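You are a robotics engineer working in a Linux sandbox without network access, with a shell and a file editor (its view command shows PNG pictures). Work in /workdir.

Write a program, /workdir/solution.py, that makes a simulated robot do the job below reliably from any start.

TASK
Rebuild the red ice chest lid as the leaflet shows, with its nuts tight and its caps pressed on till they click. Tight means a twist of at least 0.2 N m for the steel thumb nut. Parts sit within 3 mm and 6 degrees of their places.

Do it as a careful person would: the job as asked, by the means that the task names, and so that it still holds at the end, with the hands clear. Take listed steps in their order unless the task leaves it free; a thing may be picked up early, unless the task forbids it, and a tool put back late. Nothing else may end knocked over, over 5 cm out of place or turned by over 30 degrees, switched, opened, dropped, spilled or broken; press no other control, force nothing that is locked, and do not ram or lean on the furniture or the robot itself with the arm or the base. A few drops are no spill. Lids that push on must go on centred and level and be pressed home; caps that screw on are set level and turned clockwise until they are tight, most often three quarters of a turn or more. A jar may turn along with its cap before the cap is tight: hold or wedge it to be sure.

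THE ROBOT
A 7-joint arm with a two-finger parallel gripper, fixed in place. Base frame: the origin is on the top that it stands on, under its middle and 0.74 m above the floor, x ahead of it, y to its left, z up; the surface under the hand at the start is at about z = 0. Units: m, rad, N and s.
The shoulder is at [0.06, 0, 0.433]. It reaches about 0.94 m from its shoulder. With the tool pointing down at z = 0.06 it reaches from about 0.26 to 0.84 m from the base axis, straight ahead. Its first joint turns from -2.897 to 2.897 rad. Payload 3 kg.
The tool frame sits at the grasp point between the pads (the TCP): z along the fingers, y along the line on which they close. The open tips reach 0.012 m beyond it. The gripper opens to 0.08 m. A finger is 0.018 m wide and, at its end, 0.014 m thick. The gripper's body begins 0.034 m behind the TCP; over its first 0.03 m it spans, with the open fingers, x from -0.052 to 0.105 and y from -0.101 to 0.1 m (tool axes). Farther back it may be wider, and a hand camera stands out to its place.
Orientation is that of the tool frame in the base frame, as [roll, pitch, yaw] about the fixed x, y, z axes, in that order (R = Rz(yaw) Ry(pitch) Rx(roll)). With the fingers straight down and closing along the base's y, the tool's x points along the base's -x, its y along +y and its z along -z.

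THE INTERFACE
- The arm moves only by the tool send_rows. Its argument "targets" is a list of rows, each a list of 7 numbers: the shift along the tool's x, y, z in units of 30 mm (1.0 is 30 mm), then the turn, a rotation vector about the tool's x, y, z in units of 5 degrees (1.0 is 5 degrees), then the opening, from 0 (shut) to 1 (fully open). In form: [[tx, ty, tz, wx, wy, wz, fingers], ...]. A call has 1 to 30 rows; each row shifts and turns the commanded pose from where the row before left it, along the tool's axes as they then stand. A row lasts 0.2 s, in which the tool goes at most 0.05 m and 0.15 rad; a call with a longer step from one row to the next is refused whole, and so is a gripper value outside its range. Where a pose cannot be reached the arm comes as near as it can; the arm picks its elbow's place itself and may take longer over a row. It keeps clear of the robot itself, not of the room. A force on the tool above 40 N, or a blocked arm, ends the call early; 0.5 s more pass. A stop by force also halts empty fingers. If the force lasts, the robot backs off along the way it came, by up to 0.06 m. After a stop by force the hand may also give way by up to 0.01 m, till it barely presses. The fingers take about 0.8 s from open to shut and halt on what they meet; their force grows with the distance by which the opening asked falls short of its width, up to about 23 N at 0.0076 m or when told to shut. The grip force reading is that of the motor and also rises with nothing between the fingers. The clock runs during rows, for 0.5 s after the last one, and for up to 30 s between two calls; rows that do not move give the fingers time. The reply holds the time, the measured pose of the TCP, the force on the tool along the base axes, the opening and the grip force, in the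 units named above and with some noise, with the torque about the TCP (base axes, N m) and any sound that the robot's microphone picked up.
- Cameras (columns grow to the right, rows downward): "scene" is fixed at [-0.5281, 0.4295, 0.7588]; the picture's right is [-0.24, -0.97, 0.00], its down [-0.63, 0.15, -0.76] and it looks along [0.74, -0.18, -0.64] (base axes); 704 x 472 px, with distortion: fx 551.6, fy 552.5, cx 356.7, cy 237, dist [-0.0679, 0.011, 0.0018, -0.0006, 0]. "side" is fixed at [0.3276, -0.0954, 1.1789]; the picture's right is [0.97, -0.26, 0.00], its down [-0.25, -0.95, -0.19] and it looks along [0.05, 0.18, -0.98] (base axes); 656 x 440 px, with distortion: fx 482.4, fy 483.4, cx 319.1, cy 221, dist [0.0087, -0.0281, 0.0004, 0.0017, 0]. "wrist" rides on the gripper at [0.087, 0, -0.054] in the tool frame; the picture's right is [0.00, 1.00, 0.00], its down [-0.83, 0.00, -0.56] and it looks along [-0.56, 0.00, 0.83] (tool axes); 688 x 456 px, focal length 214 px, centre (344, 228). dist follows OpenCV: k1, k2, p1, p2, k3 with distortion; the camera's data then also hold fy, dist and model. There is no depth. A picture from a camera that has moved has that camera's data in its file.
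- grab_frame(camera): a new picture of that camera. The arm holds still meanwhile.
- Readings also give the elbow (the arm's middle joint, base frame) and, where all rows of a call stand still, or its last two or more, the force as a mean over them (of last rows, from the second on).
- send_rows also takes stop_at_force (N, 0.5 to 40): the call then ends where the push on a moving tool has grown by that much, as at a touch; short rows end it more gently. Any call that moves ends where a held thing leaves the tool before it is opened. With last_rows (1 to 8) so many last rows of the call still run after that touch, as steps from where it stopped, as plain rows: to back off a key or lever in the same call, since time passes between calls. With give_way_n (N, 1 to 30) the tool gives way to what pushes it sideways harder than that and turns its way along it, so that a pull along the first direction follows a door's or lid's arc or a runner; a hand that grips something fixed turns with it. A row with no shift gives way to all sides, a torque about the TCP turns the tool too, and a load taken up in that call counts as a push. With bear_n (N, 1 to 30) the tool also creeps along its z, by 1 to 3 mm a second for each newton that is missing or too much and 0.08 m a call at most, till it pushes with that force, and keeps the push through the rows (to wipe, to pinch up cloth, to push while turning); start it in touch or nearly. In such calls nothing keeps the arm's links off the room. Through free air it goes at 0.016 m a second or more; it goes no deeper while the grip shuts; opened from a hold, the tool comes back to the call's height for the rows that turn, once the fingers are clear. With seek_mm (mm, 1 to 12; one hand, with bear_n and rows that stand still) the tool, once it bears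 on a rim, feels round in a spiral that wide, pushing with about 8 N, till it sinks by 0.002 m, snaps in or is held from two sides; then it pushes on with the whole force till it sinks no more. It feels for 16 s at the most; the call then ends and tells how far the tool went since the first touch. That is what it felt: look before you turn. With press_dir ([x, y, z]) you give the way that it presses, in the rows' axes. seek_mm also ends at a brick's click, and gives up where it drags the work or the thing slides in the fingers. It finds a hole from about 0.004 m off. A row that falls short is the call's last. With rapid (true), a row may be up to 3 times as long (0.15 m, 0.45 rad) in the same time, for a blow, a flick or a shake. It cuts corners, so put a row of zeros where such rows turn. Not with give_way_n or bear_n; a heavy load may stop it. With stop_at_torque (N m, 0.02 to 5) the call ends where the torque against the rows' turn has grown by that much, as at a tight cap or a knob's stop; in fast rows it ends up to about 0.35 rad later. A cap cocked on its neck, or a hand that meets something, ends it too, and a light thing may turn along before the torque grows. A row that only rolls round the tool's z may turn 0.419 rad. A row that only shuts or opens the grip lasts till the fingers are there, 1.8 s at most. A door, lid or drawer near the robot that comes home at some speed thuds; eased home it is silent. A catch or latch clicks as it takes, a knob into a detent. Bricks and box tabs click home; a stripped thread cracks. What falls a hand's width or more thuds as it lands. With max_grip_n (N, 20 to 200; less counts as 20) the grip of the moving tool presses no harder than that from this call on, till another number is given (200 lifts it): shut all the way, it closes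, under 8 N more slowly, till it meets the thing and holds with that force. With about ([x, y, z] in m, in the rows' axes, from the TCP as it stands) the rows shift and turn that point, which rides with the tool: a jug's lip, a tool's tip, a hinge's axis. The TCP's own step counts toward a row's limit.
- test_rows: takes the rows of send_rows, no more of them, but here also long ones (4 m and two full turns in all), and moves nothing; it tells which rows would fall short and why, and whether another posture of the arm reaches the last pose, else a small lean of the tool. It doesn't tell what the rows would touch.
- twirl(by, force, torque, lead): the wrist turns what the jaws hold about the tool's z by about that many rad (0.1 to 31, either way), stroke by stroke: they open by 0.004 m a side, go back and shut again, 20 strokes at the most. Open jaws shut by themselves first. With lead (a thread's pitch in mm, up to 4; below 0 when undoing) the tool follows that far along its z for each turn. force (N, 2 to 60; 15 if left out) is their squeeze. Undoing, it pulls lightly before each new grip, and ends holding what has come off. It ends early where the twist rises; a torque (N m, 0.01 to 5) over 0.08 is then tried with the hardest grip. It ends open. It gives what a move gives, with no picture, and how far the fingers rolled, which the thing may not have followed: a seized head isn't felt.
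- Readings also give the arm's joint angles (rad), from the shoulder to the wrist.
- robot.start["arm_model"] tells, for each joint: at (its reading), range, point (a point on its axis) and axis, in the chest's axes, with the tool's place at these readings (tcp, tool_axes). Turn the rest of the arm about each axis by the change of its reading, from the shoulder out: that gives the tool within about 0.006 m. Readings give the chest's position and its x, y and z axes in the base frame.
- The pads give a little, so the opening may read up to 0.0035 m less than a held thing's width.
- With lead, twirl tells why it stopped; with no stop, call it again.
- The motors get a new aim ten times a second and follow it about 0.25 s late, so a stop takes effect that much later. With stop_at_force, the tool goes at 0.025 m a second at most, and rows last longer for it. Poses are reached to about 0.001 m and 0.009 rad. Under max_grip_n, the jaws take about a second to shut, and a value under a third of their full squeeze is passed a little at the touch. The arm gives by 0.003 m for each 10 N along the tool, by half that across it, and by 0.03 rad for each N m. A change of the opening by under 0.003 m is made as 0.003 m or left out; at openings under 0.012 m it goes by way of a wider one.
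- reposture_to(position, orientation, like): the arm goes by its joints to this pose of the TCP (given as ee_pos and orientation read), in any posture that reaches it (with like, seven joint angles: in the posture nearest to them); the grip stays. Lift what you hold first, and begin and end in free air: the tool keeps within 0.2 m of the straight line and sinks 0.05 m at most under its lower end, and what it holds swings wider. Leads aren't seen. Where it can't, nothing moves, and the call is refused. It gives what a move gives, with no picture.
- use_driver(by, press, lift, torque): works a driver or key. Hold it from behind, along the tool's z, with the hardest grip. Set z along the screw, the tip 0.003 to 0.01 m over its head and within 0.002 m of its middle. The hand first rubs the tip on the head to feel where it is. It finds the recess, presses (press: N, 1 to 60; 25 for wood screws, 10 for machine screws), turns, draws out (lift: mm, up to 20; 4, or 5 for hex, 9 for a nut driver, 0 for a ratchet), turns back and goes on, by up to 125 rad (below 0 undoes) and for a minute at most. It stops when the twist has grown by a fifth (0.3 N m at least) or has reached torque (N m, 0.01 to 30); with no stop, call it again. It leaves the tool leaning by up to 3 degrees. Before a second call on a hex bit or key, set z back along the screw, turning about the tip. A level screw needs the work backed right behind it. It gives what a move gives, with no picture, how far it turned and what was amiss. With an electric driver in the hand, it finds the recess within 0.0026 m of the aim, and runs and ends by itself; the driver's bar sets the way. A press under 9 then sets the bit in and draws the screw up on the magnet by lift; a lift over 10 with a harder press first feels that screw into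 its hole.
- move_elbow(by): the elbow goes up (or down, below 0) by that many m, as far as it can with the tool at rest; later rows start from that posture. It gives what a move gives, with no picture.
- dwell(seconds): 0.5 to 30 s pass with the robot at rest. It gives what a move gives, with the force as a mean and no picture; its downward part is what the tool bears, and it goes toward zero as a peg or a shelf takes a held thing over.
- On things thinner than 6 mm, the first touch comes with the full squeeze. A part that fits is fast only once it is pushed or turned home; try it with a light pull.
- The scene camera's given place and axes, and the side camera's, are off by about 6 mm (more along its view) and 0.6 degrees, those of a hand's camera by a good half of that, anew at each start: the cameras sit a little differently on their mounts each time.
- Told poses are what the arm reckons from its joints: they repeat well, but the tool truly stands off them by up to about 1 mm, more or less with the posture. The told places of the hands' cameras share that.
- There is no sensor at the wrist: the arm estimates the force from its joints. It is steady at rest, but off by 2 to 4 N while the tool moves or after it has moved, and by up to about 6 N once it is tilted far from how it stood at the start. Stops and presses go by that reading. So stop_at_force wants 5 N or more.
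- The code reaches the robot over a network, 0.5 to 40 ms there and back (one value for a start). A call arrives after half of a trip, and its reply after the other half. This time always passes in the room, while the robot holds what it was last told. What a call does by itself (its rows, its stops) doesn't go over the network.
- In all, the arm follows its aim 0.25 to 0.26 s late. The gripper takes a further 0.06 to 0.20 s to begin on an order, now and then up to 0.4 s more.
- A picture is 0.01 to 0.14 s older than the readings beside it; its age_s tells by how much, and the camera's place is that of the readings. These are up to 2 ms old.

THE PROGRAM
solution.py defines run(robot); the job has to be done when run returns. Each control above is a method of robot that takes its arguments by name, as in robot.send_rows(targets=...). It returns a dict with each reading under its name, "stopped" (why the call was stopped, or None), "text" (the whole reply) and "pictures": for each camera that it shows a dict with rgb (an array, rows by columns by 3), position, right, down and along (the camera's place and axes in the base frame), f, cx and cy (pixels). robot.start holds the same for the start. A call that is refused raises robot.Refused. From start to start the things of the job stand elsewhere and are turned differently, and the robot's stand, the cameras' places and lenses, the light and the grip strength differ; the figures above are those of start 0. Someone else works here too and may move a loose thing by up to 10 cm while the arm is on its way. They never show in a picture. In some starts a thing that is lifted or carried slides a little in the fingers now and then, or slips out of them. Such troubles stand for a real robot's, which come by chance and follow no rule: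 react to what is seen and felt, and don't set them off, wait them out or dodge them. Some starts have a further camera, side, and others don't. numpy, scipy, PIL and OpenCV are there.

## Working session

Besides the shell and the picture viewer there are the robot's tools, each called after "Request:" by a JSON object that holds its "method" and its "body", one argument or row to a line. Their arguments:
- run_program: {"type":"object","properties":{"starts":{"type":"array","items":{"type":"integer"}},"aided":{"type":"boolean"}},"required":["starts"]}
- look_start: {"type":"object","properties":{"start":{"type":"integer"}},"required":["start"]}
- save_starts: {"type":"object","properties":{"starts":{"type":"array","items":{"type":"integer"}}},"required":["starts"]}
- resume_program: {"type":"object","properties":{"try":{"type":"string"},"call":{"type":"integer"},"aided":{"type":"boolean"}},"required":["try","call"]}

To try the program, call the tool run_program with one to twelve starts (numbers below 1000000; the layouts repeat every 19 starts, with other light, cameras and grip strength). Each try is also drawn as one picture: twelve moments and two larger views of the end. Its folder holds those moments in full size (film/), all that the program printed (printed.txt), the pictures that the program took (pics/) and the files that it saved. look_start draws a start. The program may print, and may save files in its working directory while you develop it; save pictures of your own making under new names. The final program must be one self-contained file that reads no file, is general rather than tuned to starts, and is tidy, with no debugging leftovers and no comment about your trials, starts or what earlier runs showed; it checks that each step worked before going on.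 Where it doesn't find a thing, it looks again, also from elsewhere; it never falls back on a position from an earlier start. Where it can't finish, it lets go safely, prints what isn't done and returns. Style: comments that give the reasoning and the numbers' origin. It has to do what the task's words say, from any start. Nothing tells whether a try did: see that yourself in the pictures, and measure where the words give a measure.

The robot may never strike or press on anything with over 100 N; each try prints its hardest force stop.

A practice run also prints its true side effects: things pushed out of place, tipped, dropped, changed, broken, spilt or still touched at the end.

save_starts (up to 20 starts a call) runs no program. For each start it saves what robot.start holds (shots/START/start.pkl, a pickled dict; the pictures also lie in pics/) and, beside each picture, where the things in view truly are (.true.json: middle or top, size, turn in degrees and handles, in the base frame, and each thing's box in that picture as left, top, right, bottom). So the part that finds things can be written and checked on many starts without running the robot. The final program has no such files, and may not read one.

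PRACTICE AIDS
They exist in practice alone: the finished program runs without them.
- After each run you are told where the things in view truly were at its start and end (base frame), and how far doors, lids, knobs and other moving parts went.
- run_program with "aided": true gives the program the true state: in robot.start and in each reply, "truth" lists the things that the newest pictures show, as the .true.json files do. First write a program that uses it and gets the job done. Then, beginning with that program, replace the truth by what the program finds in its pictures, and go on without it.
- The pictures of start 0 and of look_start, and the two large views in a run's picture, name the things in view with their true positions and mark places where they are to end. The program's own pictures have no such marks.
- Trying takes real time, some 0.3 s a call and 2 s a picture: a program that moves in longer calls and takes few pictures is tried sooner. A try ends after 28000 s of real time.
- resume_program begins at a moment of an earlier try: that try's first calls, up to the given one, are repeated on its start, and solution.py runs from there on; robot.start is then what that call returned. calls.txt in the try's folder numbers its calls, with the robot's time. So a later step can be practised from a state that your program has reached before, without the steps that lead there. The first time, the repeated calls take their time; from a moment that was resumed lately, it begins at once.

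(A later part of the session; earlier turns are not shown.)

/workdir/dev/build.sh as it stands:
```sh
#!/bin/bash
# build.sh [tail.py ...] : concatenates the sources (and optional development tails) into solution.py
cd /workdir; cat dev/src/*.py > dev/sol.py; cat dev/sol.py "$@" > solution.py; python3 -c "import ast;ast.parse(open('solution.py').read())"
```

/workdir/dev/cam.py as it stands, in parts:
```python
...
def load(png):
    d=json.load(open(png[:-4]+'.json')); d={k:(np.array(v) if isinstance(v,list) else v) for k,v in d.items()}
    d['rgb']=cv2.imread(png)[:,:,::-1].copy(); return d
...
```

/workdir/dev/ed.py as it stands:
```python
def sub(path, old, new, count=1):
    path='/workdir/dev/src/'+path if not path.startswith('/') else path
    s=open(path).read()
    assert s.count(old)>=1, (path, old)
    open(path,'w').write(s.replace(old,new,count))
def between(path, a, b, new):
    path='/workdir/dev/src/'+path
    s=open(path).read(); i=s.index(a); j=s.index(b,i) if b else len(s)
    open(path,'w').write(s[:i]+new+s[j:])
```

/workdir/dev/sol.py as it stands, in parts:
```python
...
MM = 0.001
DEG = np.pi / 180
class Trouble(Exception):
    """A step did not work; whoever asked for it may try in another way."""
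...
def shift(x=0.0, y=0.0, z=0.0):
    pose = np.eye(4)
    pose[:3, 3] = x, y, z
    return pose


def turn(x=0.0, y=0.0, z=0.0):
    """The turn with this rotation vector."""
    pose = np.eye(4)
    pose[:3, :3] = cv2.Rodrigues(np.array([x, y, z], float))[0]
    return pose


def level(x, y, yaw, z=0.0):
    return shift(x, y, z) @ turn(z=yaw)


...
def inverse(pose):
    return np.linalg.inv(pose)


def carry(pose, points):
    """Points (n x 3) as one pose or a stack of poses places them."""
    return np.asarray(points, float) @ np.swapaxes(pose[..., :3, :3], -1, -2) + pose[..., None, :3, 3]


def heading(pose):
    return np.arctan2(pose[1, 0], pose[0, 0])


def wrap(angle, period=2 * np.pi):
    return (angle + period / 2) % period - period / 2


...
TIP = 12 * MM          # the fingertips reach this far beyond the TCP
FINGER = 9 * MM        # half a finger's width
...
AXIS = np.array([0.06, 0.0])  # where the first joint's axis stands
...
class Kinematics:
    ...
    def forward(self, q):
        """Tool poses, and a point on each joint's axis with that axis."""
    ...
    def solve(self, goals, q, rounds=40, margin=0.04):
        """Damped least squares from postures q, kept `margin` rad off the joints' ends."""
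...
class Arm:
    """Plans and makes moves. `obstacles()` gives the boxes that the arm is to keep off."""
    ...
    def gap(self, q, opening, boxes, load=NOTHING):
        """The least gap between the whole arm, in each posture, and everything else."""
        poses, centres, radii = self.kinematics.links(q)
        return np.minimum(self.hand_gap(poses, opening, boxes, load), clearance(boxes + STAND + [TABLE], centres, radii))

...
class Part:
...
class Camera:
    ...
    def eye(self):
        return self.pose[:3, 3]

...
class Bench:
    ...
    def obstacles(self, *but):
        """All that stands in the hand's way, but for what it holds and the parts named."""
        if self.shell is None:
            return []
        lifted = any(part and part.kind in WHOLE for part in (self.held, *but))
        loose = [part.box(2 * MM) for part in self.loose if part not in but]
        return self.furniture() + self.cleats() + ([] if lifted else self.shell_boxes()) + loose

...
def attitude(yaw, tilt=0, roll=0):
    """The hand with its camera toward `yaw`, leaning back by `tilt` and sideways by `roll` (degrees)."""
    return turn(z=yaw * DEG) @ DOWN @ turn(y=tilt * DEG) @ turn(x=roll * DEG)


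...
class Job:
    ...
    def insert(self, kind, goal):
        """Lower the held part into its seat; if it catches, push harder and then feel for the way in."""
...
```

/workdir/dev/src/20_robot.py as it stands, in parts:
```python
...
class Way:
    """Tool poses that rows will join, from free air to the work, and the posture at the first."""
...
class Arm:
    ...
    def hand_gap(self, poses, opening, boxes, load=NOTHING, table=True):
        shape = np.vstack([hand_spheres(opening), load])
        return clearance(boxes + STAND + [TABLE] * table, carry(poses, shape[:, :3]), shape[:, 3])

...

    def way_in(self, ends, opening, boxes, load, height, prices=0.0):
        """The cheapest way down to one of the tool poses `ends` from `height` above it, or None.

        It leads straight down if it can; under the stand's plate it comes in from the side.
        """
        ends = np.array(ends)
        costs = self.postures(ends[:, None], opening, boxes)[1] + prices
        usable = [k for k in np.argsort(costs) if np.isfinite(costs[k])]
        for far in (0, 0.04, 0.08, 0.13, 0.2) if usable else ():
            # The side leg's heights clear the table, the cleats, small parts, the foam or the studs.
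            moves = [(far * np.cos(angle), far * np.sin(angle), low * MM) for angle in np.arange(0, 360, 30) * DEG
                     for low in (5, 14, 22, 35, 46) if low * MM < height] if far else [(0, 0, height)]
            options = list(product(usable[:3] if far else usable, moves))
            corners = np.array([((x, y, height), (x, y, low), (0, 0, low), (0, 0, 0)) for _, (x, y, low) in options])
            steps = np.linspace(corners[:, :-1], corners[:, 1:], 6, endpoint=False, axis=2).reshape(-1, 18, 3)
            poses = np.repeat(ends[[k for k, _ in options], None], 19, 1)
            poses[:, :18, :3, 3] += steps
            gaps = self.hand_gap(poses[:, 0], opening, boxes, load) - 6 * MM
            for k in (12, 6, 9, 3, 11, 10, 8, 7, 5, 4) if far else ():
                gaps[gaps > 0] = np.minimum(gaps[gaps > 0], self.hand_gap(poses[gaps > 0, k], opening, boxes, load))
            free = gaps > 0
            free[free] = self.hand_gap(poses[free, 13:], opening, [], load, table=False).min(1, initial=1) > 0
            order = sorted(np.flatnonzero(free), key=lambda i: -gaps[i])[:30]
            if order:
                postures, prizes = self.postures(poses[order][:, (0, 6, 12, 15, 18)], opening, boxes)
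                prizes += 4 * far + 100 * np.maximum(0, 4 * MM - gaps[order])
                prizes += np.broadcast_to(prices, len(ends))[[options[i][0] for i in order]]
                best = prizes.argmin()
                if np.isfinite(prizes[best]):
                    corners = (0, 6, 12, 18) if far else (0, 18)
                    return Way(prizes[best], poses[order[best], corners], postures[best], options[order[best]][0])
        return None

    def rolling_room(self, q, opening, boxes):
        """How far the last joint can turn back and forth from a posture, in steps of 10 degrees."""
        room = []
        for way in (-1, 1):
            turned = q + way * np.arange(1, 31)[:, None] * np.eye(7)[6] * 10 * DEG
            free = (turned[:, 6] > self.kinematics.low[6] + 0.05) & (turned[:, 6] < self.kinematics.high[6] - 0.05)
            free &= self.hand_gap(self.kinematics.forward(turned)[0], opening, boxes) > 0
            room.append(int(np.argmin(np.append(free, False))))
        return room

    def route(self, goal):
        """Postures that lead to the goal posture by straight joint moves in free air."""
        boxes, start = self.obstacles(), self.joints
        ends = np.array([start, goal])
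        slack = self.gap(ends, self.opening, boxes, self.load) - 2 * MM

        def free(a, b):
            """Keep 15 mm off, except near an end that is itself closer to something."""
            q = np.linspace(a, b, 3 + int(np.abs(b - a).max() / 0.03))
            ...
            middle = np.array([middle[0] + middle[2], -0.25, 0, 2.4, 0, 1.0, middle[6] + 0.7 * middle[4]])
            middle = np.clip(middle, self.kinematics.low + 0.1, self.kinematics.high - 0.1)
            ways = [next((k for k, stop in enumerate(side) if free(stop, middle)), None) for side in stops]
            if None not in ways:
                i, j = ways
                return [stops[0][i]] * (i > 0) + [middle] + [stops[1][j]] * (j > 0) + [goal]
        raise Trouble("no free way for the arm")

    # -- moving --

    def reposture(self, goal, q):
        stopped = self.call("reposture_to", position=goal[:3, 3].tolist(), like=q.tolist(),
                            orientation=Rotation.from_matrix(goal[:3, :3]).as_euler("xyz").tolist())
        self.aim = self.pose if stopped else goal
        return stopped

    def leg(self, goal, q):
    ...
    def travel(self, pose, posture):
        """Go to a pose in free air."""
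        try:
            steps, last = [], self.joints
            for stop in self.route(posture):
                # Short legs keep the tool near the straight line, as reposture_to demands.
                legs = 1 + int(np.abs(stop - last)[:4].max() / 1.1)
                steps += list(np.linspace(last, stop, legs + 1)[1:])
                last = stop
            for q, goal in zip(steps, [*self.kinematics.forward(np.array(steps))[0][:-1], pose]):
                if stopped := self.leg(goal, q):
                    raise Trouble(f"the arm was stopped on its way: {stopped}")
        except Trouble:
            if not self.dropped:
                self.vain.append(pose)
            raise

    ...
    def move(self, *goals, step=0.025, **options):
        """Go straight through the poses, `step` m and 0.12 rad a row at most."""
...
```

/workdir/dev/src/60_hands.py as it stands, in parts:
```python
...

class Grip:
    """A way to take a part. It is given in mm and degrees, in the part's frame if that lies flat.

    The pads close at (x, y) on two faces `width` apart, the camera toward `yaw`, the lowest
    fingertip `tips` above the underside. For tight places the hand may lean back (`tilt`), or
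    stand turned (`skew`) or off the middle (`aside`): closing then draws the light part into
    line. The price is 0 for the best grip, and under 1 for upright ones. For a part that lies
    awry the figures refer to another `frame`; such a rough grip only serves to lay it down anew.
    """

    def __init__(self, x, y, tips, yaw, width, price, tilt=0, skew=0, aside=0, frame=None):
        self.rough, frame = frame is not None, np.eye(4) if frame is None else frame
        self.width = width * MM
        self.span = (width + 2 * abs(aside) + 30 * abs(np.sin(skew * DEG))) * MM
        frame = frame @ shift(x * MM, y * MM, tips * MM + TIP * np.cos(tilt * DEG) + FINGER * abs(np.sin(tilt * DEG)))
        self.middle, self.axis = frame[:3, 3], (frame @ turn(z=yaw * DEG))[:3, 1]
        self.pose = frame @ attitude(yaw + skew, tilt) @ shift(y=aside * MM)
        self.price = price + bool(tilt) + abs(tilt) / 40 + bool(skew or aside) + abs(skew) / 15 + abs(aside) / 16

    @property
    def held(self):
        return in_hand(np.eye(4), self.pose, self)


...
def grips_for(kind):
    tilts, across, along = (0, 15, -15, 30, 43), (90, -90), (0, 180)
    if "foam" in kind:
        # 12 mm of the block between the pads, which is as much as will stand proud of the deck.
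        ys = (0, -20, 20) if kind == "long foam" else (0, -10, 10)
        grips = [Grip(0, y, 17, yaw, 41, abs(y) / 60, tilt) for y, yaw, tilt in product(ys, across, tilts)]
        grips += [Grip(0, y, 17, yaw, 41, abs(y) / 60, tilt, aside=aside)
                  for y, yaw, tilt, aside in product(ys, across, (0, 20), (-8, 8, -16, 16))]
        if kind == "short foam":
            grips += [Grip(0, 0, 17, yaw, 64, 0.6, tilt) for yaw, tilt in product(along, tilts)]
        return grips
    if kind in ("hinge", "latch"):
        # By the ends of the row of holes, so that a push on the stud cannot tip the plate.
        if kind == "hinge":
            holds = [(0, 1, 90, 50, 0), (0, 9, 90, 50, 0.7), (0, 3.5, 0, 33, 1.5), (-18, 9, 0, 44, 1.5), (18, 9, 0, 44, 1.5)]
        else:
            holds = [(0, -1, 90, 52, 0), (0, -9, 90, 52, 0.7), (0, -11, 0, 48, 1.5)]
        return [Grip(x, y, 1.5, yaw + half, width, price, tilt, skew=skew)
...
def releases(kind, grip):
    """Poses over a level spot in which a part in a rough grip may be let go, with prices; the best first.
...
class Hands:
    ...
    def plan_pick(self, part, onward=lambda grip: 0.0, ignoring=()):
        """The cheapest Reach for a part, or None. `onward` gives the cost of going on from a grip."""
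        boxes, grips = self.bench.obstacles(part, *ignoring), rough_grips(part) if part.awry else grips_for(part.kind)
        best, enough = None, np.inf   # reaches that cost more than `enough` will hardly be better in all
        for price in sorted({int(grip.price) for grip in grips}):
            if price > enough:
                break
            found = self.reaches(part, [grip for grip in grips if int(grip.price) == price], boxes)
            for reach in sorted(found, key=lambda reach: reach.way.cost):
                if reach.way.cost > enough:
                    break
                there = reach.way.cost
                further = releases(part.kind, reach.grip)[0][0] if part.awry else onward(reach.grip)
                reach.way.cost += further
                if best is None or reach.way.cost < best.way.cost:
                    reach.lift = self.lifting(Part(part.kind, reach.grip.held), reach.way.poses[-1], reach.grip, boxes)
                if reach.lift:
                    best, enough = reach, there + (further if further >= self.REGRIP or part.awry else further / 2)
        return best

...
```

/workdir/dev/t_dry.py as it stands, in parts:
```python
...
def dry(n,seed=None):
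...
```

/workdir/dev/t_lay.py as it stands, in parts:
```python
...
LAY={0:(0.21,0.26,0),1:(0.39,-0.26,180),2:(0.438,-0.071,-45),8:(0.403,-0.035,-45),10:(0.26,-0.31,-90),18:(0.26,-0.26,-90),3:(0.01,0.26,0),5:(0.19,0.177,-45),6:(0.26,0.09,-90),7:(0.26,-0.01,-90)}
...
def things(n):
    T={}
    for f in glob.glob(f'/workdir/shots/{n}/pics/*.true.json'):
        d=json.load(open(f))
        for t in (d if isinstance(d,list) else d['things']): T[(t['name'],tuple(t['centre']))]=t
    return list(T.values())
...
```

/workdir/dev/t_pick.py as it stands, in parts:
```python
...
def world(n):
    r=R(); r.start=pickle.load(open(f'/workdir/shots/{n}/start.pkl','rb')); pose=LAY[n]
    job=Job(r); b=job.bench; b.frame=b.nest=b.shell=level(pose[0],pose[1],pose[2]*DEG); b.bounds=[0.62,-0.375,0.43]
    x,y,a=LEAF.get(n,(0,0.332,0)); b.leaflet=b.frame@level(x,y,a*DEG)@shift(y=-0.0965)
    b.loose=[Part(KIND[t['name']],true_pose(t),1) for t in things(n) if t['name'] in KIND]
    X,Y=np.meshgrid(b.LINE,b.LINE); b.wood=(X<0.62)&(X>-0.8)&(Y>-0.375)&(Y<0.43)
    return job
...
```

```bash
cd /workdir/dev; export OMP_NUM_THREADS=1 OPENBLAS_NUM_THREADS=1; cat > /tmp/dbg.py <<'EOF'
import sys; sys.path.insert(0,'/workdir/dev')
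from t_dry import *
route=Arm.route; N=[0]
def route2(self,goal):
    try: return route(self,goal)
    except Trouble:
        boxes=self.obstacles(); ends=np.array([self.joints,goal]); print(ends); P=self.kinematics.forward(ends)[0]; print(P[:,:3,3], [heading(p)/DEG for p in P])
        print('gap',self.gap(ends,self.opening,boxes,self.load)*1e3, 'load',len(self.load))
        pickle.dump((ends,boxes,self.load,self.opening),open(f'/tmp/route_{sys.argv[1]}_{N[0]}.pkl','wb'))
        for q,p in zip(ends,P):
            qs,ok=self.kinematics.solve(np.array([shift(z=z)@p for z in (0.015,0.03,0.05,0.07,0.12,0.2,0.3)]),np.tile(q,(7,1)),20)
            print(ok,self.gap(qs,self.opening,boxes,self.load)*1e3, self.gap(qs,self.opening,boxes)*1e3)
        N[0]+=1
        if N[0]>1: raise SystemExit
        raise
Arm.route=route2
dry(int(sys.argv[1]))
EOF
(python3 /tmp/dbg.py 0 > /tmp/a.txt 2>&1 & python3 /tmp/dbg.py 3 > /tmp/b.txt 2>&1; wait); tail -18 /tmp/a.txt; tail -18 /tmp/b.txt
```

```text
[   5s]    pick long foam r=0.45 cost=5.0 price=3.5 lean=20 span=73/41 q3=0.5 q5=0.3 q6=0.3 (-0.026, 0.171, 80)
[  10s]    pick long foam r=0.53 cost=5.3 price=3.8 lean=20 span=73/41 q3=0.3 q5=0.2 q6=0.6 (0.147, 0.181, 79)
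[[ 1.57  0.52  0.09  2.61 -1.16  0.05 -1.68]
 [ 0.69  0.4   0.02  2.71 -0.17  0.04 -2.26]]
[[-0.05  0.34  0.08]
 [ 0.34  0.26  0.1 ]] [np.float64(76.99968871869197), np.float64(-6.61111764927193e-07)]
gap [12. 25.] load 315
[ True  True  True  True  True  True  True] [ -0.98 -15.77  -5.02  14.98   6.43 -27.93 -41.04] [ 25.    25.    25.    25.     6.43 -27.93 -41.04]
[ True  True  True  True  True  True  True] [25. 25. 25. 25. 25. 25. 25.] [25. 25. 25. 25. 25. 25. 25.]
[  23s]   !! no free way for the arm; trying again
[  25s]    set down liner (0.180, -0.295, 0)
[[ 1.57  0.52  0.09  2.61 -1.16  0.05 -1.68]
 [-0.11  0.47 -0.    2.81  0.   -0.14 -3.25]]
[[-0.05  0.34  0.08]
 [ 0.39 -0.03  0.08]] [np.float64(76.99968871869197), np.float64(4.1997794041078846e-13)]
gap [12. 25.] load 315
[ True  True  True  True  True  True  True] [ -0.98 -15.77  -5.02  14.98   6.43 -27.93 -41.04] [ 25.    25.    25.    25.     6.43 -27.93 -41.04]
[ True  True  True  True  True  True  True] [25. 25. 25. 25. 25. 25. 25.] [25. 25. 25. 25. 25. 25. 25.]
[  21s]    set down shell (0.420, -0.055, -90)
[  36s]    pick liner r=0.40 cost=5.5 price=2.6 lean=43 span=17/17 q3=0.8 q5=-0.2 q6=0.9 (-0.294, -0.060, 84)
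[[ 1.43  0.93  0.8   2.31 -0.22  0.73  0.93]
 [ 1.13  0.64 -0.39  2.22 -0.38  0.9  -0.5 ]]
[[-0.28  0.21  0.08]
 [ 0.43  0.22  0.11]] [np.float64(-96.00003035483782), np.float64(-90.00000081173913)]
gap [10.5 25. ] load 315
[ True  True  True  True  True  True  True] [ 10.5   10.5   10.5   10.5   10.5    5.72 -12.37] [ 10.5   10.5   10.5   10.5   10.5    5.72 -12.37]
[ True  True  True  True  True  True  True] [25. 25. 25. 25. 25. 25. 25.] [25. 25. 25. 25. 25. 25. 25.]
[  37s]   !! no free way for the arm; trying again
[  38s]    set down liner (0.450, 0.245, 150)
[[ 1.43  0.93  0.8   2.31 -0.22  0.73  0.93]
 [ 1.57  1.04 -0.57  1.7  -0.42  0.66 -1.04]]
[[-0.28  0.21  0.08]
 [ 0.45  0.51  0.08]] [np.float64(-96.00003035483782), np.float64(-30.00009481520855)]
gap [10.5 25. ] load 315
[ True  True  True  True  True  True  True] [ 10.5   10.5   10.5   10.5   10.5    5.72 -12.37] [ 10.5   10.5   10.5   10.5   10.5    5.72 -12.37]
[ True  True  True  True  True  True  True] [25. 25. 25. 25. 25. 25. 25.] [25. 25. 25. 25. 25. 25. 25.]
```

```bash
cd /workdir/dev; python3 - <<'EOF'
from ed import sub, between
A='20_robot.py'
sub(A,'''            gaps = self.hand_gap(poses[:, 0], opening, boxes, load) - 6 * MM
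''','''            gaps = self.hand_gap(poses[:, 0], opening, boxes, load) - 6 * MM
            for up in (0.025, 0.05):   # its upper end must not lie under the plate
                gaps[gaps > 0] *= self.hand_gap(shift(z=up) @ poses[gaps > 0, 0], opening, [], load) > 2 * MM
''')
between(A,'    def route(self, goal)','    # -- moving --','''    def route(self, goal, margin):
        """Postures that lead to the goal posture by straight joint moves, `margin` off everything; or None."""
        boxes, start = self.obstacles(), self.joints
        ends = np.array([start, goal])
        slack = self.gap(ends, self.opening, boxes, self.load) - 2 * MM

        def free(a, b):
            """The margin shrinks near an end that is itself closer to something."""
            q = np.linspace(a, b, 3 + int(np.abs(b - a).max() / 0.03))
            poses = self.kinematics.forward(q)[0]
            away = np.abs(q[:, None] - ends).max(-1)
            needed = np.minimum(margin, (slack + 0.02 * away).min(1))
            sinks = min(poses[0, 2, 3], poses[-1, 2, 3]) - poses[:, 2, 3].min()
            return sinks < 0.04 and all((self.gap(q[k::4], self.opening, boxes, self.load) >= needed[k::4]).all()
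                                        for k in (2, 0, 1, 3) if k < len(q))

        if free(start, goal):
            return [goal]
        # Otherwise go by postures above and beside the two ends, the nearest that will do.
        moves = [(0, 0, up) for up in (0.03, 0.07, 0.12, 0.2, 0.3)]
        moves += [(far * np.cos(angle), far * np.sin(angle), up) for far, up, angle in
                  product((0.08, 0.18), (0.02, 0.07, 0.18), np.arange(0, 360, 60) * DEG)]
        moves.sort(key=lambda move: np.hypot(*move[:2]) + move[2])

        def onward(path):
            pose = self.kinematics.forward(path[-1][None])[0][0]
            found, good = self.kinematics.solve(np.array([shift(*move) @ pose for move in moves]),
                                                np.tile(path[-1], (len(moves), 1)), 20)
            good &= self.gap(found, self.opening, boxes, self.load) > margin
            return [path + [stop] for stop in found[good] if free(path[-1], stop)]

        sides = [[[end]] + onward([end]) for end in ends]
        for side in sides:   # out of a narrow place it takes two moves
            if 1 < len(side) < 8:
                side += onward(side[-1]) + onward(side[len(side) // 2])
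        for i, j in sorted(product(*map(range, map(len, sides))), key=sum)[1:400]:
            if free(sides[0][i][-1], sides[1][j][-1]):
                return sides[0][i][1:] + sides[1][j][::-1]
        # Last, by an upright posture 0.45 m out and 0.4 m up, where the hand can turn freely.
        for share in (0.5, 0.0, 1.0):
            middle = start + (goal - start) * share
            middle = np.array([middle[0] + middle[2], -0.25, 0, 2.4, 0, 1.0, middle[6] + 0.7 * middle[4]])
            middle = np.clip(middle, self.kinematics.low + 0.1, self.kinematics.high - 0.1)
            out, back = (next((path for path in side if free(path[-1], middle)), None) for side in sides)
            if out and back:
                return out[1:] + [middle] + back[::-1]
        return None

''')
sub(A,'''            steps, last = [], self.joints
            for stop in self.route(posture):
''','''            steps, last = [], self.joints
            if not (stops := self.route(posture, 15 * MM) or self.route(posture, 6 * MM)):
                raise Trouble("there is no free way for the arm")
            for stop in stops:
''')
EOF
bash build.sh; export OMP_NUM_THREADS=1 OPENBLAS_NUM_THREADS=1; (timeout 570 python3 t_dry.py 3 0 9 10 11 12 > /tmp/dry_a.txt 2>&1 & timeout 570 python3 t_dry.py 14 15 16 17 18 > /tmp/dry_b.txt 2>&1; wait); cat /tmp/dry_a.txt /tmp/dry_b.txt
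```

```text
[   0s] layout 3
[   2s]    # site [ 0.42 -0.05] -90.00000000000001
[   6s]      pick cap r=0.34 cost=0.1 price=0.0 lean=0 span=18/18 q3=0.0 q5=0.0 q6=-0.1 (0.345, -0.096, -69)
[   7s]      set down cap (0.360, -0.265, -90)
[   7s]      pick hinge r=0.37 cost=0.1 price=0.0 lean=0 span=50/50 q3=0.0 q5=0.0 q6=-0.0 (0.330, -0.018, 52)
[   8s]      set down hinge (0.420, 0.155, 60)
[   8s]      pick hinge r=0.45 cost=0.1 price=0.0 lean=0 span=50/50 q3=0.0 q5=0.0 q6=0.1 (0.454, -0.060, 23)
[   9s]      set down hinge (0.450, -0.265, 0)
[   9s]      pick cap r=0.25 cost=0.8 price=0.0 lean=0 span=18/18 q3=0.1 q5=-2.0 q6=0.0 (0.294, -0.188, 111)
[   9s]      set down cap (0.360, -0.325, -30)
[  14s]      pick long foam r=0.44 cost=0.2 price=0.0 lean=0 span=41/41 q3=0.0 q5=0.0 q6=0.1 (0.041, 0.176, -43)
[  14s]      set down long foam (0.480, 0.245, -90)
[  15s]      pick short foam r=0.46 cost=0.8 price=0.6 lean=0 span=64/64 q3=0.0 q5=0.0 q6=0.2 (0.148, 0.185, -108)
[  16s]      set down short foam (-0.360, -0.265, -90)
[  18s]    set down shell (0.420, -0.055, -90)
[  36s]    pick liner r=0.40 cost=5.5 price=2.6 lean=43 span=17/17 q3=0.8 q5=-0.2 q6=0.9 (-0.294, -0.060, 84)
[  45s]    set down lid (0.008, 0.008, 0)
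[  46s]    push [8. 8. 9.]
[  46s] DONE 3 388
[  46s] layout 0
[  49s]    pick long foam r=0.45 cost=5.0 price=3.5 lean=20 span=73/41 q3=0.5 q5=0.3 q6=0.3 (-0.026, 0.171, 80)
[  53s]    pick long foam r=0.53 cost=5.3 price=3.8 lean=20 span=73/41 q3=0.3 q5=0.2 q6=0.6 (0.147, 0.181, 79)
[  72s]    drag liner (-0.297, 0.065, 77) None
[  72s]   !! no liner can be reached; trying again
[  81s]    drag liner (-0.297, 0.065, 77) None
[  81s]   !! no liner can be reached; trying again
[  91s]    drag liner (-0.297, 0.065, 77) None
[  91s]   !! no liner can be reached; trying again
[  99s]    drag liner (-0.297, 0.065, 77) None
[  99s]   !! no liner can be reached; trying again
[ 108s]    drag liner (-0.297, 0.065, 77) None
[ 108s]   !! no liner can be reached; trying again
[ 117s]    drag liner (-0.297, 0.065, 77) None
[ 117s]   !! no liner can be reached; trying again
[ 126s]    drag liner (-0.297, 0.065, 77) None
[ 126s]   !! no liner can be reached; trying again
[ 136s]    drag liner (-0.297, 0.065, 77) None
[ 136s]   !! no liner can be reached; trying again
[ 145s]    drag liner (-0.297, 0.065, 77) None
[ 145s]   !! no liner can be reached; trying again
[ 156s]    drag liner (-0.297, 0.065, 77) None
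[ 156s]   !! no liner can be reached; trying again
[ 156s] FAILED 0 no liner can be reached ['liner', 'cap', 'cap', 'cap', 'cap']
[ 156s] layout 9
[ 161s]      pick nut r=0.13 cost=3.5 price=2.1 lean=43 span=24/24 q3=0.2 q5=0.2 q6=0.6 (-0.050, -0.170, 5)
[ 162s]      set down nut (0.150, -0.205, 0)
[ 162s]    drag long foam (0.088, 0.176, 93) None
[ 163s]    drag long foam (-0.038, 0.166, 87) None
[ 163s]   !! no long foam can be reached; trying again
[ 164s]    drag long foam (0.088, 0.176, 93) None
[ 165s]    drag long foam (-0.038, 0.166, 87) None
[ 165s]   !! no long foam can be reached; trying again
[ 165s]    drag long foam (0.088, 0.176, 93) None
[ 166s]    drag long foam (-0.038, 0.166, 87) None
[ 166s]   !! no long foam can be reached; trying again
[ 167s]    drag long foam (0.088, 0.176, 93) None
[ 167s]    drag long foam (-0.038, 0.166, 87) None
[ 167s]   !! no long foam can be reached; trying again
[ 168s]    drag long foam (0.088, 0.176, 93) None
[ 169s]    drag long foam (-0.038, 0.166, 87) None
[ 169s]   !! no long foam can be reached; trying again
[ 170s]    drag long foam (0.088, 0.176, 93) None
[ 170s]    drag long foam (-0.038, 0.166, 87) None
[ 170s]   !! no long foam can be reached; trying again
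[ 171s]    drag long foam (0.088, 0.176, 93) None
[ 172s]    drag long foam (-0.038, 0.166, 87) None
[ 172s]   !! no long foam can be reached; trying again
[ 172s]    drag long foam (0.088, 0.176, 93) None
[ 173s]    drag long foam (-0.038, 0.166, 87) None
[ 173s]   !! no long foam can be reached; trying again
[ 174s]    drag long foam (0.088, 0.176, 93) None
[ 174s]    drag long foam (-0.038, 0.166, 87) None
[ 174s]   !! no long foam can be reached; trying again
[ 175s]    drag long foam (0.088, 0.176, 93) None
[ 176s]    drag long foam (-0.038, 0.166, 87) None
[ 176s]   !! no long foam can be reached; trying again
[ 176s] FAILED 9 no long foam can be reached ['long foam', 'short foam', 'short foam', 'long foam', 'hinge', 'hinge', 'latch', 'nut', 'nut', 'nut', 'liner', 'cap', 'cap', 'cap', 'cap']
[ 176s] layout 10
[ 186s]    drag long foam (0.287, 0.292, 174) [ 0.05 -0.03  0.  ]
[ 187s]    drag long foam (0.298, 0.285, 174) [-0.03 -0.12  0.  ]
[ 222s] DONE 10 280
[ 222s] layout 11
[ 232s]    drag long foam (-0.035, 0.181, 89) [-0.1  -0.06  0.  ]
[ 251s] DONE 11 268
[ 251s] layout 12
[ 254s]      pick cap r=0.17 cost=4.3 price=2.6 lean=49 span=18/18 q3=0.4 q5=0.3 q6=0.7 (-0.031, -0.139, -9)
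[ 255s]      set down cap (0.150, -0.205, 0)
[ 280s]    drag liner (-0.293, 0.072, 95) [ 0.06 -0.06  0.  ]
[ 296s] DONE 12 299
[   0s] layout 14
[  27s] DONE 14 269
[  27s] layout 15
[  31s]    drag long foam (0.094, 0.151, 89) None
[  32s]    drag long foam (-0.047, 0.176, 96) [ 0.03 -0.05  0.  ]
[  33s]    drag long foam (0.094, 0.151, 89) None
[  34s]    drag long foam (-0.041, 0.165, 96) [-0.04 -0.04  0.  ]
[  34s]    pick long foam r=0.46 cost=5.5 price=3.3 lean=20 span=57/41 q3=-0.6 q5=-0.1 q6=-0.2 (-0.050, 0.155, 96)
[  39s]    drag short foam (0.331, 0.293, -129) [-0.03 -0.12  0.  ]
[  41s]    drag short foam (0.324, 0.267, -129) [-0.03 -0.05  0.  ]
[  43s]    drag long foam (0.094, 0.151, 89) None
[  43s]   !! no long foam can be reached; trying again
[  44s]    drag long foam (0.094, 0.151, 89) None
[  44s]   !! no long foam can be reached; trying again
[  45s]    drag long foam (0.094, 0.151, 89) None
[  45s]   !! no long foam can be reached; trying again
[  46s]    drag long foam (0.094, 0.151, 89) None
[  46s]   !! no long foam can be reached; trying again
[  47s]    drag long foam (0.094, 0.151, 89) None
[  47s]   !! no long foam can be reached; trying again
[  48s]    drag long foam (0.094, 0.151, 89) None
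[  48s]   !! no long foam can be reached; trying again
[  49s]    drag long foam (0.094, 0.151, 89) None
[  49s]   !! no long foam can be reached; trying again
[  50s]    drag long foam (0.094, 0.151, 89) None
[  50s]   !! no long foam can be reached; trying again
[  50s]    drag long foam (0.094, 0.151, 89) None
[  50s]   !! no long foam can be reached; trying again
[  51s]    drag long foam (0.094, 0.151, 89) None
[  51s]   !! no long foam can be reached; trying again
[  51s] FAILED 15 no long foam can be reached ['long foam', 'hinge', 'hinge', 'latch', 'nut', 'nut', 'nut', 'liner', 'cap', 'cap', 'cap', 'cap']
[  51s] layout 16
[  60s]    pick long foam r=0.48 cost=3.1 price=2.3 lean=0 span=73/41 q3=0.0 q5=0.0 q6=0.2 (0.039, 0.179, 72)
[  64s]    pick latch r=0.70 cost=4.8 price=3.2 lean=30 span=48/48 q3=-0.0 q5=1.4 q6=0.4 (0.326, 0.246, -93)
[  79s]    drag liner (-0.278, 0.055, 89) None
[  79s]   !! no liner can be reached; trying again
[  88s]    drag liner (-0.278, 0.055, 89) None
[  88s]   !! no liner can be reached; trying again
[  97s]    drag liner (-0.278, 0.055, 89) None
[  97s]   !! no liner can be reached; trying again
[ 105s]    drag liner (-0.278, 0.055, 89) None
[ 105s]   !! no liner can be reached; trying again
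[ 114s]    drag liner (-0.278, 0.055, 89) None
[ 114s]   !! no liner can be reached; trying again
[ 124s]    drag liner (-0.278, 0.055, 89) None
[ 124s]   !! no liner can be reached; trying again
[ 133s]    drag liner (-0.278, 0.055, 89) None
[ 133s]   !! no liner can be reached; trying again
[ 142s]    drag liner (-0.278, 0.055, 89) None
[ 142s]   !! no liner can be reached; trying again
[ 152s]    drag liner (-0.278, 0.055, 89) None
[ 152s]   !! no liner can be reached; trying again
[ 162s]    drag liner (-0.278, 0.055, 89) None
[ 162s]   !! no liner can be reached; trying again
[ 162s] FAILED 16 no liner can be reached ['liner', 'cap', 'cap', 'cap', 'cap']
[ 162s] layout 17
[ 171s]    pick long foam r=0.53 cost=3.4 price=2.3 lean=0 span=73/41 q3=-0.0 q5=-0.0 q6=0.3 (0.061, 0.180, 81)
[ 186s]    pick nut r=0.81 cost=9.6 price=1.4 lean=15 span=24/24 q3=0.0 q5=0.0 q6=0.5 (0.354, 0.266, 156)
[ 187s]    set down nut (0.240, 0.125, 150)
[ 192s]    pick nut r=0.73 cost=11.3 price=2.1 lean=43 span=24/24 q3=0.5 q5=0.3 q6=0.9 (0.235, 0.280, -41)
[ 193s]    set down nut (0.240, 0.125, 0)
[ 216s] DONE 17 309
[ 216s] layout 18
[ 255s]    pick cap r=0.71 cost=3.6 price=2.1 lean=43 span=18/18 q3=0.6 q5=0.4 q6=0.6 (0.254, 0.284, 159)
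[ 258s] DONE 18 275
```

```bash
cd /workdir/dev; grep -h "# leaflet" ../runs/02[12]*/log.txt | head -20; for r in 022_start9 022_start15 022_start2 022_start13; do echo $r; grep -n "leaflet" ../runs/$r/log.txt; done; python3 - <<'EOF'
from t_lay import *
for n in range(19):
    S=level(*LAY[n][:2],LAY[n][2]*DEG); 
    if carry(inverse(S),[(*AXIS,0)])[0,1]>0: S=S@turn(z=np.pi)
    L=[(carry(inverse(S),[t['centre']])[0].round(3).tolist(),t['size']) for t in things(n) if t['name']=='lid leaflet']
    F=[(t['name'][:5],carry(inverse(S),[t['centre']])[0,:2].round(3).tolist(),round(wrap(t['yaw']*DEG-heading(S),np.pi)/DEG)) for t in things(n) if 'foam' in t['name'] or 'liner' in t['name']]
    print(n,L[:1],F)
EOF
```

```text
022_start9
022_start15
022_start2
022_start13
0 [([-0.015, 0.329, 0.133], [0.42, 0.193, 0.265])] [('long ', [0.147, 0.181], 79), ('short', [-0.13, 0.168], 89), ('short', [0.331, 0.146], 66), ('long ', [-0.026, 0.171], 80), ('lid l', [-0.297, 0.065], 77)]
1 [] [('long ', [0.093, 0.172], -76), ('short', [-0.172, 0.166], 52), ('short', [0.301, 0.079], -12), ('long ', [-0.05, 0.195], 80), ('lid l', [-0.275, -0.053], -82)]
2 [] [('long ', [0.075, 0.165], -90), ('short', [-0.169, 0.162], -58), ('short', [0.255, 0.145], -35), ('long ', [-0.047, 0.18], -67), ('lid l', [-0.289, 0.078], -89)]
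3 [([-0.003, 0.336, 0.133], [0.42, 0.193, 0.265])] [('long ', [0.351, 0.245], -14), ('short', [-0.217, 0.158], -82), ('short', [0.148, 0.185], 72), ('long ', [0.041, 0.176], -43), ('lid l', [-0.294, -0.06], 84)]
4 [] [('long ', [0.072, 0.169], -82), ('short', [-0.153, 0.142], -84), ('short', [0.253, 0.064], 77), ('long ', [-0.045, 0.172], 59), ('lid l', [-0.281, -0.027], 81)]
5 [([0.001, 0.332, 0.133], [0.42, 0.193, 0.265])] [('long ', [0.08, 0.186], 86), ('short', [-0.169, 0.177], 19), ('short', [0.214, -0.04], 17), ('long ', [-0.038, 0.146], -77), ('lid l', [-0.237, -0.047], -87)]
6 [([-0.067, 0.316, 0.133], [0.42, 0.193, 0.265])] [('long ', [0.083, 0.155], 88), ('short', [-0.144, 0.148], -89), ('short', [0.191, 0.162], 88), ('long ', [-0.037, 0.155], 87), ('lid l', [-0.281, -0.01], 75)]
7 [] [('long ', [0.088, 0.169], 2), ('short', [-0.193, 0.17], 4), ('short', [0.164, 0.157], 57), ('long ', [-0.046, 0.162], -13), ('lid l', [-0.274, -0.037], 80)]
8 [([0.001, 0.332, 0.133], [0.42, 0.193, 0.265])] [('long ', [0.115, 0.156], -75), ('short', [-0.153, 0.17], 17), ('short', [0.204, 0.103], -2), ('long ', [0.001, 0.181], 73), ('lid l', [-0.283, 0.045], -86)]
9 [([-0.042, 0.317, 0.133], [0.42, 0.193, 0.265])] [('long ', [0.088, 0.176], -87), ('short', [-0.153, 0.177], 87), ('short', [0.196, 0.159], -84), ('long ', [-0.038, 0.166], 87), ('lid l', [-0.281, 0.051], -89)]
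10 [] [('long ', [0.287, 0.292], -6), ('short', [-0.101, 0.14], 84), ('short', [0.245, -0.068], -84), ('long ', [0.005, 0.168], 77), ('lid l', [-0.256, 0.066], -88)]
11 [] [('long ', [0.076, 0.161], 73), ('short', [-0.156, 0.197], -87), ('short', [0.368, 0.214], -59), ('long ', [-0.035, 0.181], 89), ('lid l', [-0.293, 0.018], -83)]
12 [([0.0, 0.332, 0.133], [0.42, 0.193, 0.265])] [('long ', [0.334, 0.208], -89), ('short', [-0.071, 0.17], -45), ('short', [0.119, 0.158], -34), ('long ', [0.018, 0.173], 12), ('lid l', [-0.293, 0.072], -85)]
13 [] [('long ', [0.112, 0.175], 77), ('short', [-0.122, 0.156], -82), ('short', [0.223, 0.177], 82), ('long ', [-0.019, 0.173], 78), ('lid l', [-0.271, 0.002], -87)]
14 [] [('long ', [0.234, 0.057], 82), ('short', [-0.136, 0.154], 89), ('short', [0.416, -0.039], 35), ('long ', [0.046, 0.173], -77), ('lid l', [-0.296, 0.066], 89)]
15 [] [('long ', [0.094, 0.151], 89), ('short', [-0.151, 0.148], 81), ('short', [0.331, 0.293], 51), ('long ', [-0.047, 0.176], -84), ('lid l', [-0.276, 0.03], 82)]
16 [] [('long ', [0.213, 0.122], 85), ('short', [-0.15, 0.151], -61), ('short', [0.148, 0.188], 80), ('long ', [0.039, 0.179], 72), ('lid l', [-0.278, 0.055], 89)]
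17 [] [('long ', [0.18, 0.179], 59), ('short', [-0.132, 0.163], 89), ('short', [0.258, -0.148], 35), ('long ', [0.061, 0.18], 81), ('lid l', [-0.285, 0.033], -90)]
18 [] [('long ', [0.085, 0.161], 65), ('short', [-0.175, 0.182], 2), ('short', [0.312, 0.071], -65), ('long ', [-0.08, 0.173], -80), ('lid l', [-0.276, 0.039], 85)]
```

View /workdir/start0/pics/000_side.png

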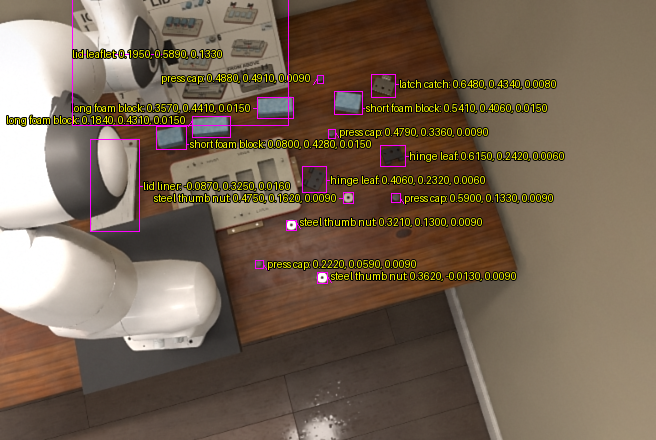

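```bash
cd /workdir/dev; cat > /tmp/f.py <<'EOF'
import sys; sys.path.insert(0,'/workdir/dev')
from t_pick import *
job=world(15); b=job.bench; a=job.arm; b.loose=[]
def fam(skews,rolls,asides,tilts,tips=(17,)):
    out=[]
    for yaw,skew,roll,aside,tilt,al,tip in product((90,-90),skews,rolls,asides,tilts,(0,-20,20,-32,32),tips):
        span=41/np.cos(skew*DEG)/np.cos(roll*DEG)+18*abs(np.tan(skew*DEG))+2*abs(aside)+14*abs(np.sin(roll*DEG))
        if span+6>80: continue
        P=shift(0,al*MM,tip*MM+TIP*np.cos(tilt*DEG)+FINGER*abs(np.sin(tilt*DEG)))@attitude(yaw+skew,tilt,roll)@shift(y=aside*MM)
        out.append((span+6,P,(yaw,skew,roll,aside,tilt,al)))
    return out
fams={'plain':fam((0,),(0,),(0,-8,8,-16,16),(0,20)),'fine':fam((0,),(0,),range(-16,17,4),(0,)),'roll':fam((0,),(-15,-10,-5,0,5,10,15),range(-16,17,4),(0,)),'skew':fam((0,-15,15,-30,30,-40,40),(0,),range(-16,17,4),(0,)),'both':fam((0,-15,15,-30,30),(-15,-10,0,10,15),range(-16,17,4),(0,))}
for foot in (0.22,0.236):
  b.leaflet=b.frame@shift(y=foot); boxes=b.obstacles()
  for name,F in fams.items():
    row=[]
    for y in np.arange(0.14,0.2,0.005):
        part=Part('long foam',b.frame@level(0.07,y,90*DEG)); best=-99
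        for span in {round(f[0]) for f in F}:
            P=np.array([part.pose@f[1] for f in F if round(f[0])==span])
            g=np.min([a.hand_gap(P@shift(z=-k),span*MM,boxes) for k in (0,0.03,0.075)],0); best=max(best,g.max()*1e3)
        row.append(round(best))
    print(foot,f'{name:6}',row)
EOF
python3 /tmp/f.py
```

```text
0.22 plain  [4, 0, -1, -2, -6, -3, -8, -12, -16, -21, -25, -29]
0.22 fine   [4, 2, -1, -2, -3, -3, -8, -12, -16, -21, -25, -29]
0.22 roll   [4, 7, 6, 6, 8, 6, 5, 3, 2, -2, -7, -11]
0.22 skew   [4, 4, 8, 3, -1, -3, -8, -12, -16, -21, -25, -29]
0.22 both   [4, 4, 6, 8, 8, 6, 6, 3, 2, -2, -7, -11]
0.236 plain  [5, 10, 10, 5, 8, 4, 3, 2, -3, -7, -11, -16]
0.236 fine   [5, 10, 10, 9, 8, 6, 3, 2, -3, -7, -11, -16]
0.236 roll   [5, 10, 10, 12, 11, 11, 9, 8, 7, 6, 4, 2]
0.236 skew   [5, 10, 10, 13, 13, 8, 4, 2, -3, -7, -11, -16]
0.236 both   [5, 10, 10, 11, 10, 11, 9, 8, 7, 6, 4, 2]
```

```bash
cd /workdir/dev; python3 - <<'EOF'
from ed import sub, between
A='20_robot.py'; H='60_hands.py'
between(A,'    def way_in','    def rolling_room','''    def way_in(self, ends, opening, boxes, load, height, prices=0.0):
        """The cheapest way down to one of the tool poses `ends` from `height` above it, or None.

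        It leads straight down if it can. Under the stand's plate it has a level leg from the side,
        on which a long load may also have to swing round.
        """
        ends = np.array(ends)
        costs = self.postures(ends[:, None], opening, boxes)[1] + prices
        usable = [k for k in np.argsort(costs) if np.isfinite(costs[k])]
        legs = [(far, (0,)) for far in (0, 0.04, 0.08, 0.13, 0.2)]
        if np.ptp(load[:, :3], axis=0).max() > 0.2:
            legs += [(far, (-70, -35, 35, 70)) for far in (0.02, 0.06)]
        for far, swings in legs if usable else ():
            # The leg's heights clear the table, the cleats, small parts, the foam or the studs.
            moves = [(far * np.cos(angle), far * np.sin(angle), low * MM, swing * DEG) for angle, low, swing in
                     product(np.arange(0, 360, 30) * DEG, (5, 14, 22, 35, 46), swings)] if far else [(0, 0, height, 0)]
            options = list(product(usable[:3] if far else usable, moves))
            corners = np.array([((x, y, height, swing), (x, y, low, swing), (0, 0, low, 0), (0, 0, 0, 0))
                                for _, (x, y, low, swing) in options])
            steps = np.linspace(corners[:, :-1], corners[:, 1:], 6, endpoint=False, axis=2).reshape(-1, 18, 4)
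            poses = np.repeat(ends[[k for k, _ in options], None], 19, 1)
            poses[:, :18, :3, 3] += steps[..., :3]
            spins = Rotation.from_rotvec(steps.reshape(-1, 4)[:, 3:] * (0, 0, 1)).as_matrix().reshape(-1, 18, 3, 3)
            poses[:, :18, :3, :3] = spins @ poses[:, :18, :3, :3]
            gaps = self.hand_gap(poses[:, 0], opening, boxes, load) - 6 * MM
            for up in (0.025, 0.05):   # its upper end must not lie under the plate
                gaps[gaps > 0] *= self.hand_gap(shift(z=up) @ poses[gaps > 0, 0], opening, [], load) > 2 * MM
            for k in (12, 6, 9, 3, 11, 10, 8, 7, 5, 4) if far else ():
                gaps[gaps > 0] = np.minimum(gaps[gaps > 0], self.hand_gap(poses[gaps > 0, k], opening, boxes, load))
            free = gaps > 0
            free[free] = self.hand_gap(poses[free, 13:], opening, [], load, table=False).min(1, initial=1) > 0
            order = sorted(np.flatnonzero(free), key=lambda i: -gaps[i])[:30]
            if order:
                postures, totals = self.postures(poses[order][:, (0, 6, 12, 15, 18)], opening, boxes)
                totals += 4 * far + 100 * np.maximum(0, 4 * MM - gaps[order])
                totals += np.broadcast_to(prices, len(ends))[[options[i][0] for i in order]]
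                best = totals.argmin()
                if np.isfinite(totals[best]):
                    corners = (0, 6, 12, 18) if far else (0, 18)
                    return Way(totals[best], poses[order[best], corners], postures[best], options[order[best]][0])
        return None

''')

between(H,'class Grip:','    @property\n    def held','''class Grip:
    """A way to take a part. It is given in mm and degrees, in the part's frame if that lies flat.

    The pads close at (x, y) on two faces `width` apart, the camera toward `yaw`, the lowest
    fingertip `tips` above the underside. For tight places the hand may lean back (`tilt`) or
    sideways (`roll`), or stand turned (`skew`) or off the middle (`aside`): closing then draws
    the light part into line. The price is 0 for the best grip, and under 1 for upright ones.
    For a part that lies awry the figures refer to another `frame`. With that, or with a roll,
    the grip is rough: it holds the part too vaguely for mounting, and serves to lay it down anew.
    """

    def __init__(self, x, y, tips, yaw, width, price, tilt=0, roll=0, skew=0, aside=0, frame=None):
        self.rough, frame = frame is not None or roll != 0, np.eye(4) if frame is None else frame
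        self.width = width * MM
        self.span = (width + 2 * abs(aside) + 30 * abs(np.sin(skew * DEG)) + 14 * abs(np.sin(roll * DEG))) * MM
        frame = frame @ shift(x * MM, y * MM, tips * MM + TIP * np.cos(tilt * DEG) + FINGER * abs(np.sin(tilt * DEG)))
        self.middle, self.axis = frame[:3, 3], (frame @ turn(z=yaw * DEG))[:3, 1]
        self.pose = frame @ attitude(yaw + skew, tilt, roll) @ shift(y=aside * MM)
        self.price = price + bool(tilt) + abs(tilt) / 40 + bool(skew or aside) + abs(skew) / 15 + abs(aside) / 16

''')
sub(H,'''        if kind == "short foam":
            grips +=''','''        # In the lane between shell and leaflet, the hand's broad side has to lean away from the leaflet.
        grips += [Grip(0, y, tips, yaw, 41, 4 + abs(y) / 60 + roll / 20, roll=side * roll, aside=side * aside)
                  for y, tips, yaw, side, roll, aside in
                  product(np.multiply(ys, 1.4), (14, 18), across, (-1, 1), (10, 15, 20), (0, 7, 14))]
        if kind == "short foam":
            grips +=''')
sub(H,'''further = releases(part.kind, reach.grip)[0][0] if part.awry else onward(reach.grip)''','''further = releases(part.kind, reach.grip)[0][0] if reach.grip.rough else onward(reach.grip)''')
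sub(H,'''(further if further >= self.REGRIP or part.awry else further / 2)''','''(further if further >= self.REGRIP or reach.grip.rough else further / 2)''')
EOF
bash build.sh; python3 - <<'EOF'
from data import *
g=Grip(0,0,17,90,41,0,roll=15,aside=14); print(g.pose, g.pose@np.array([0,0.1,-0.04,1]), g.pose@np.array([0,-0.1,-0.04,1]))
EOF
```

```text
[[ 0.    0.97 -0.26  0.01]
 [ 1.   -0.    0.   -0.  ]
 [ 0.   -0.26 -0.97  0.03]
 [ 0.    0.    0.    1.  ]] [ 0.12 -0.    0.04  1.  ] [-0.07  0.    0.09  1.  ]
```

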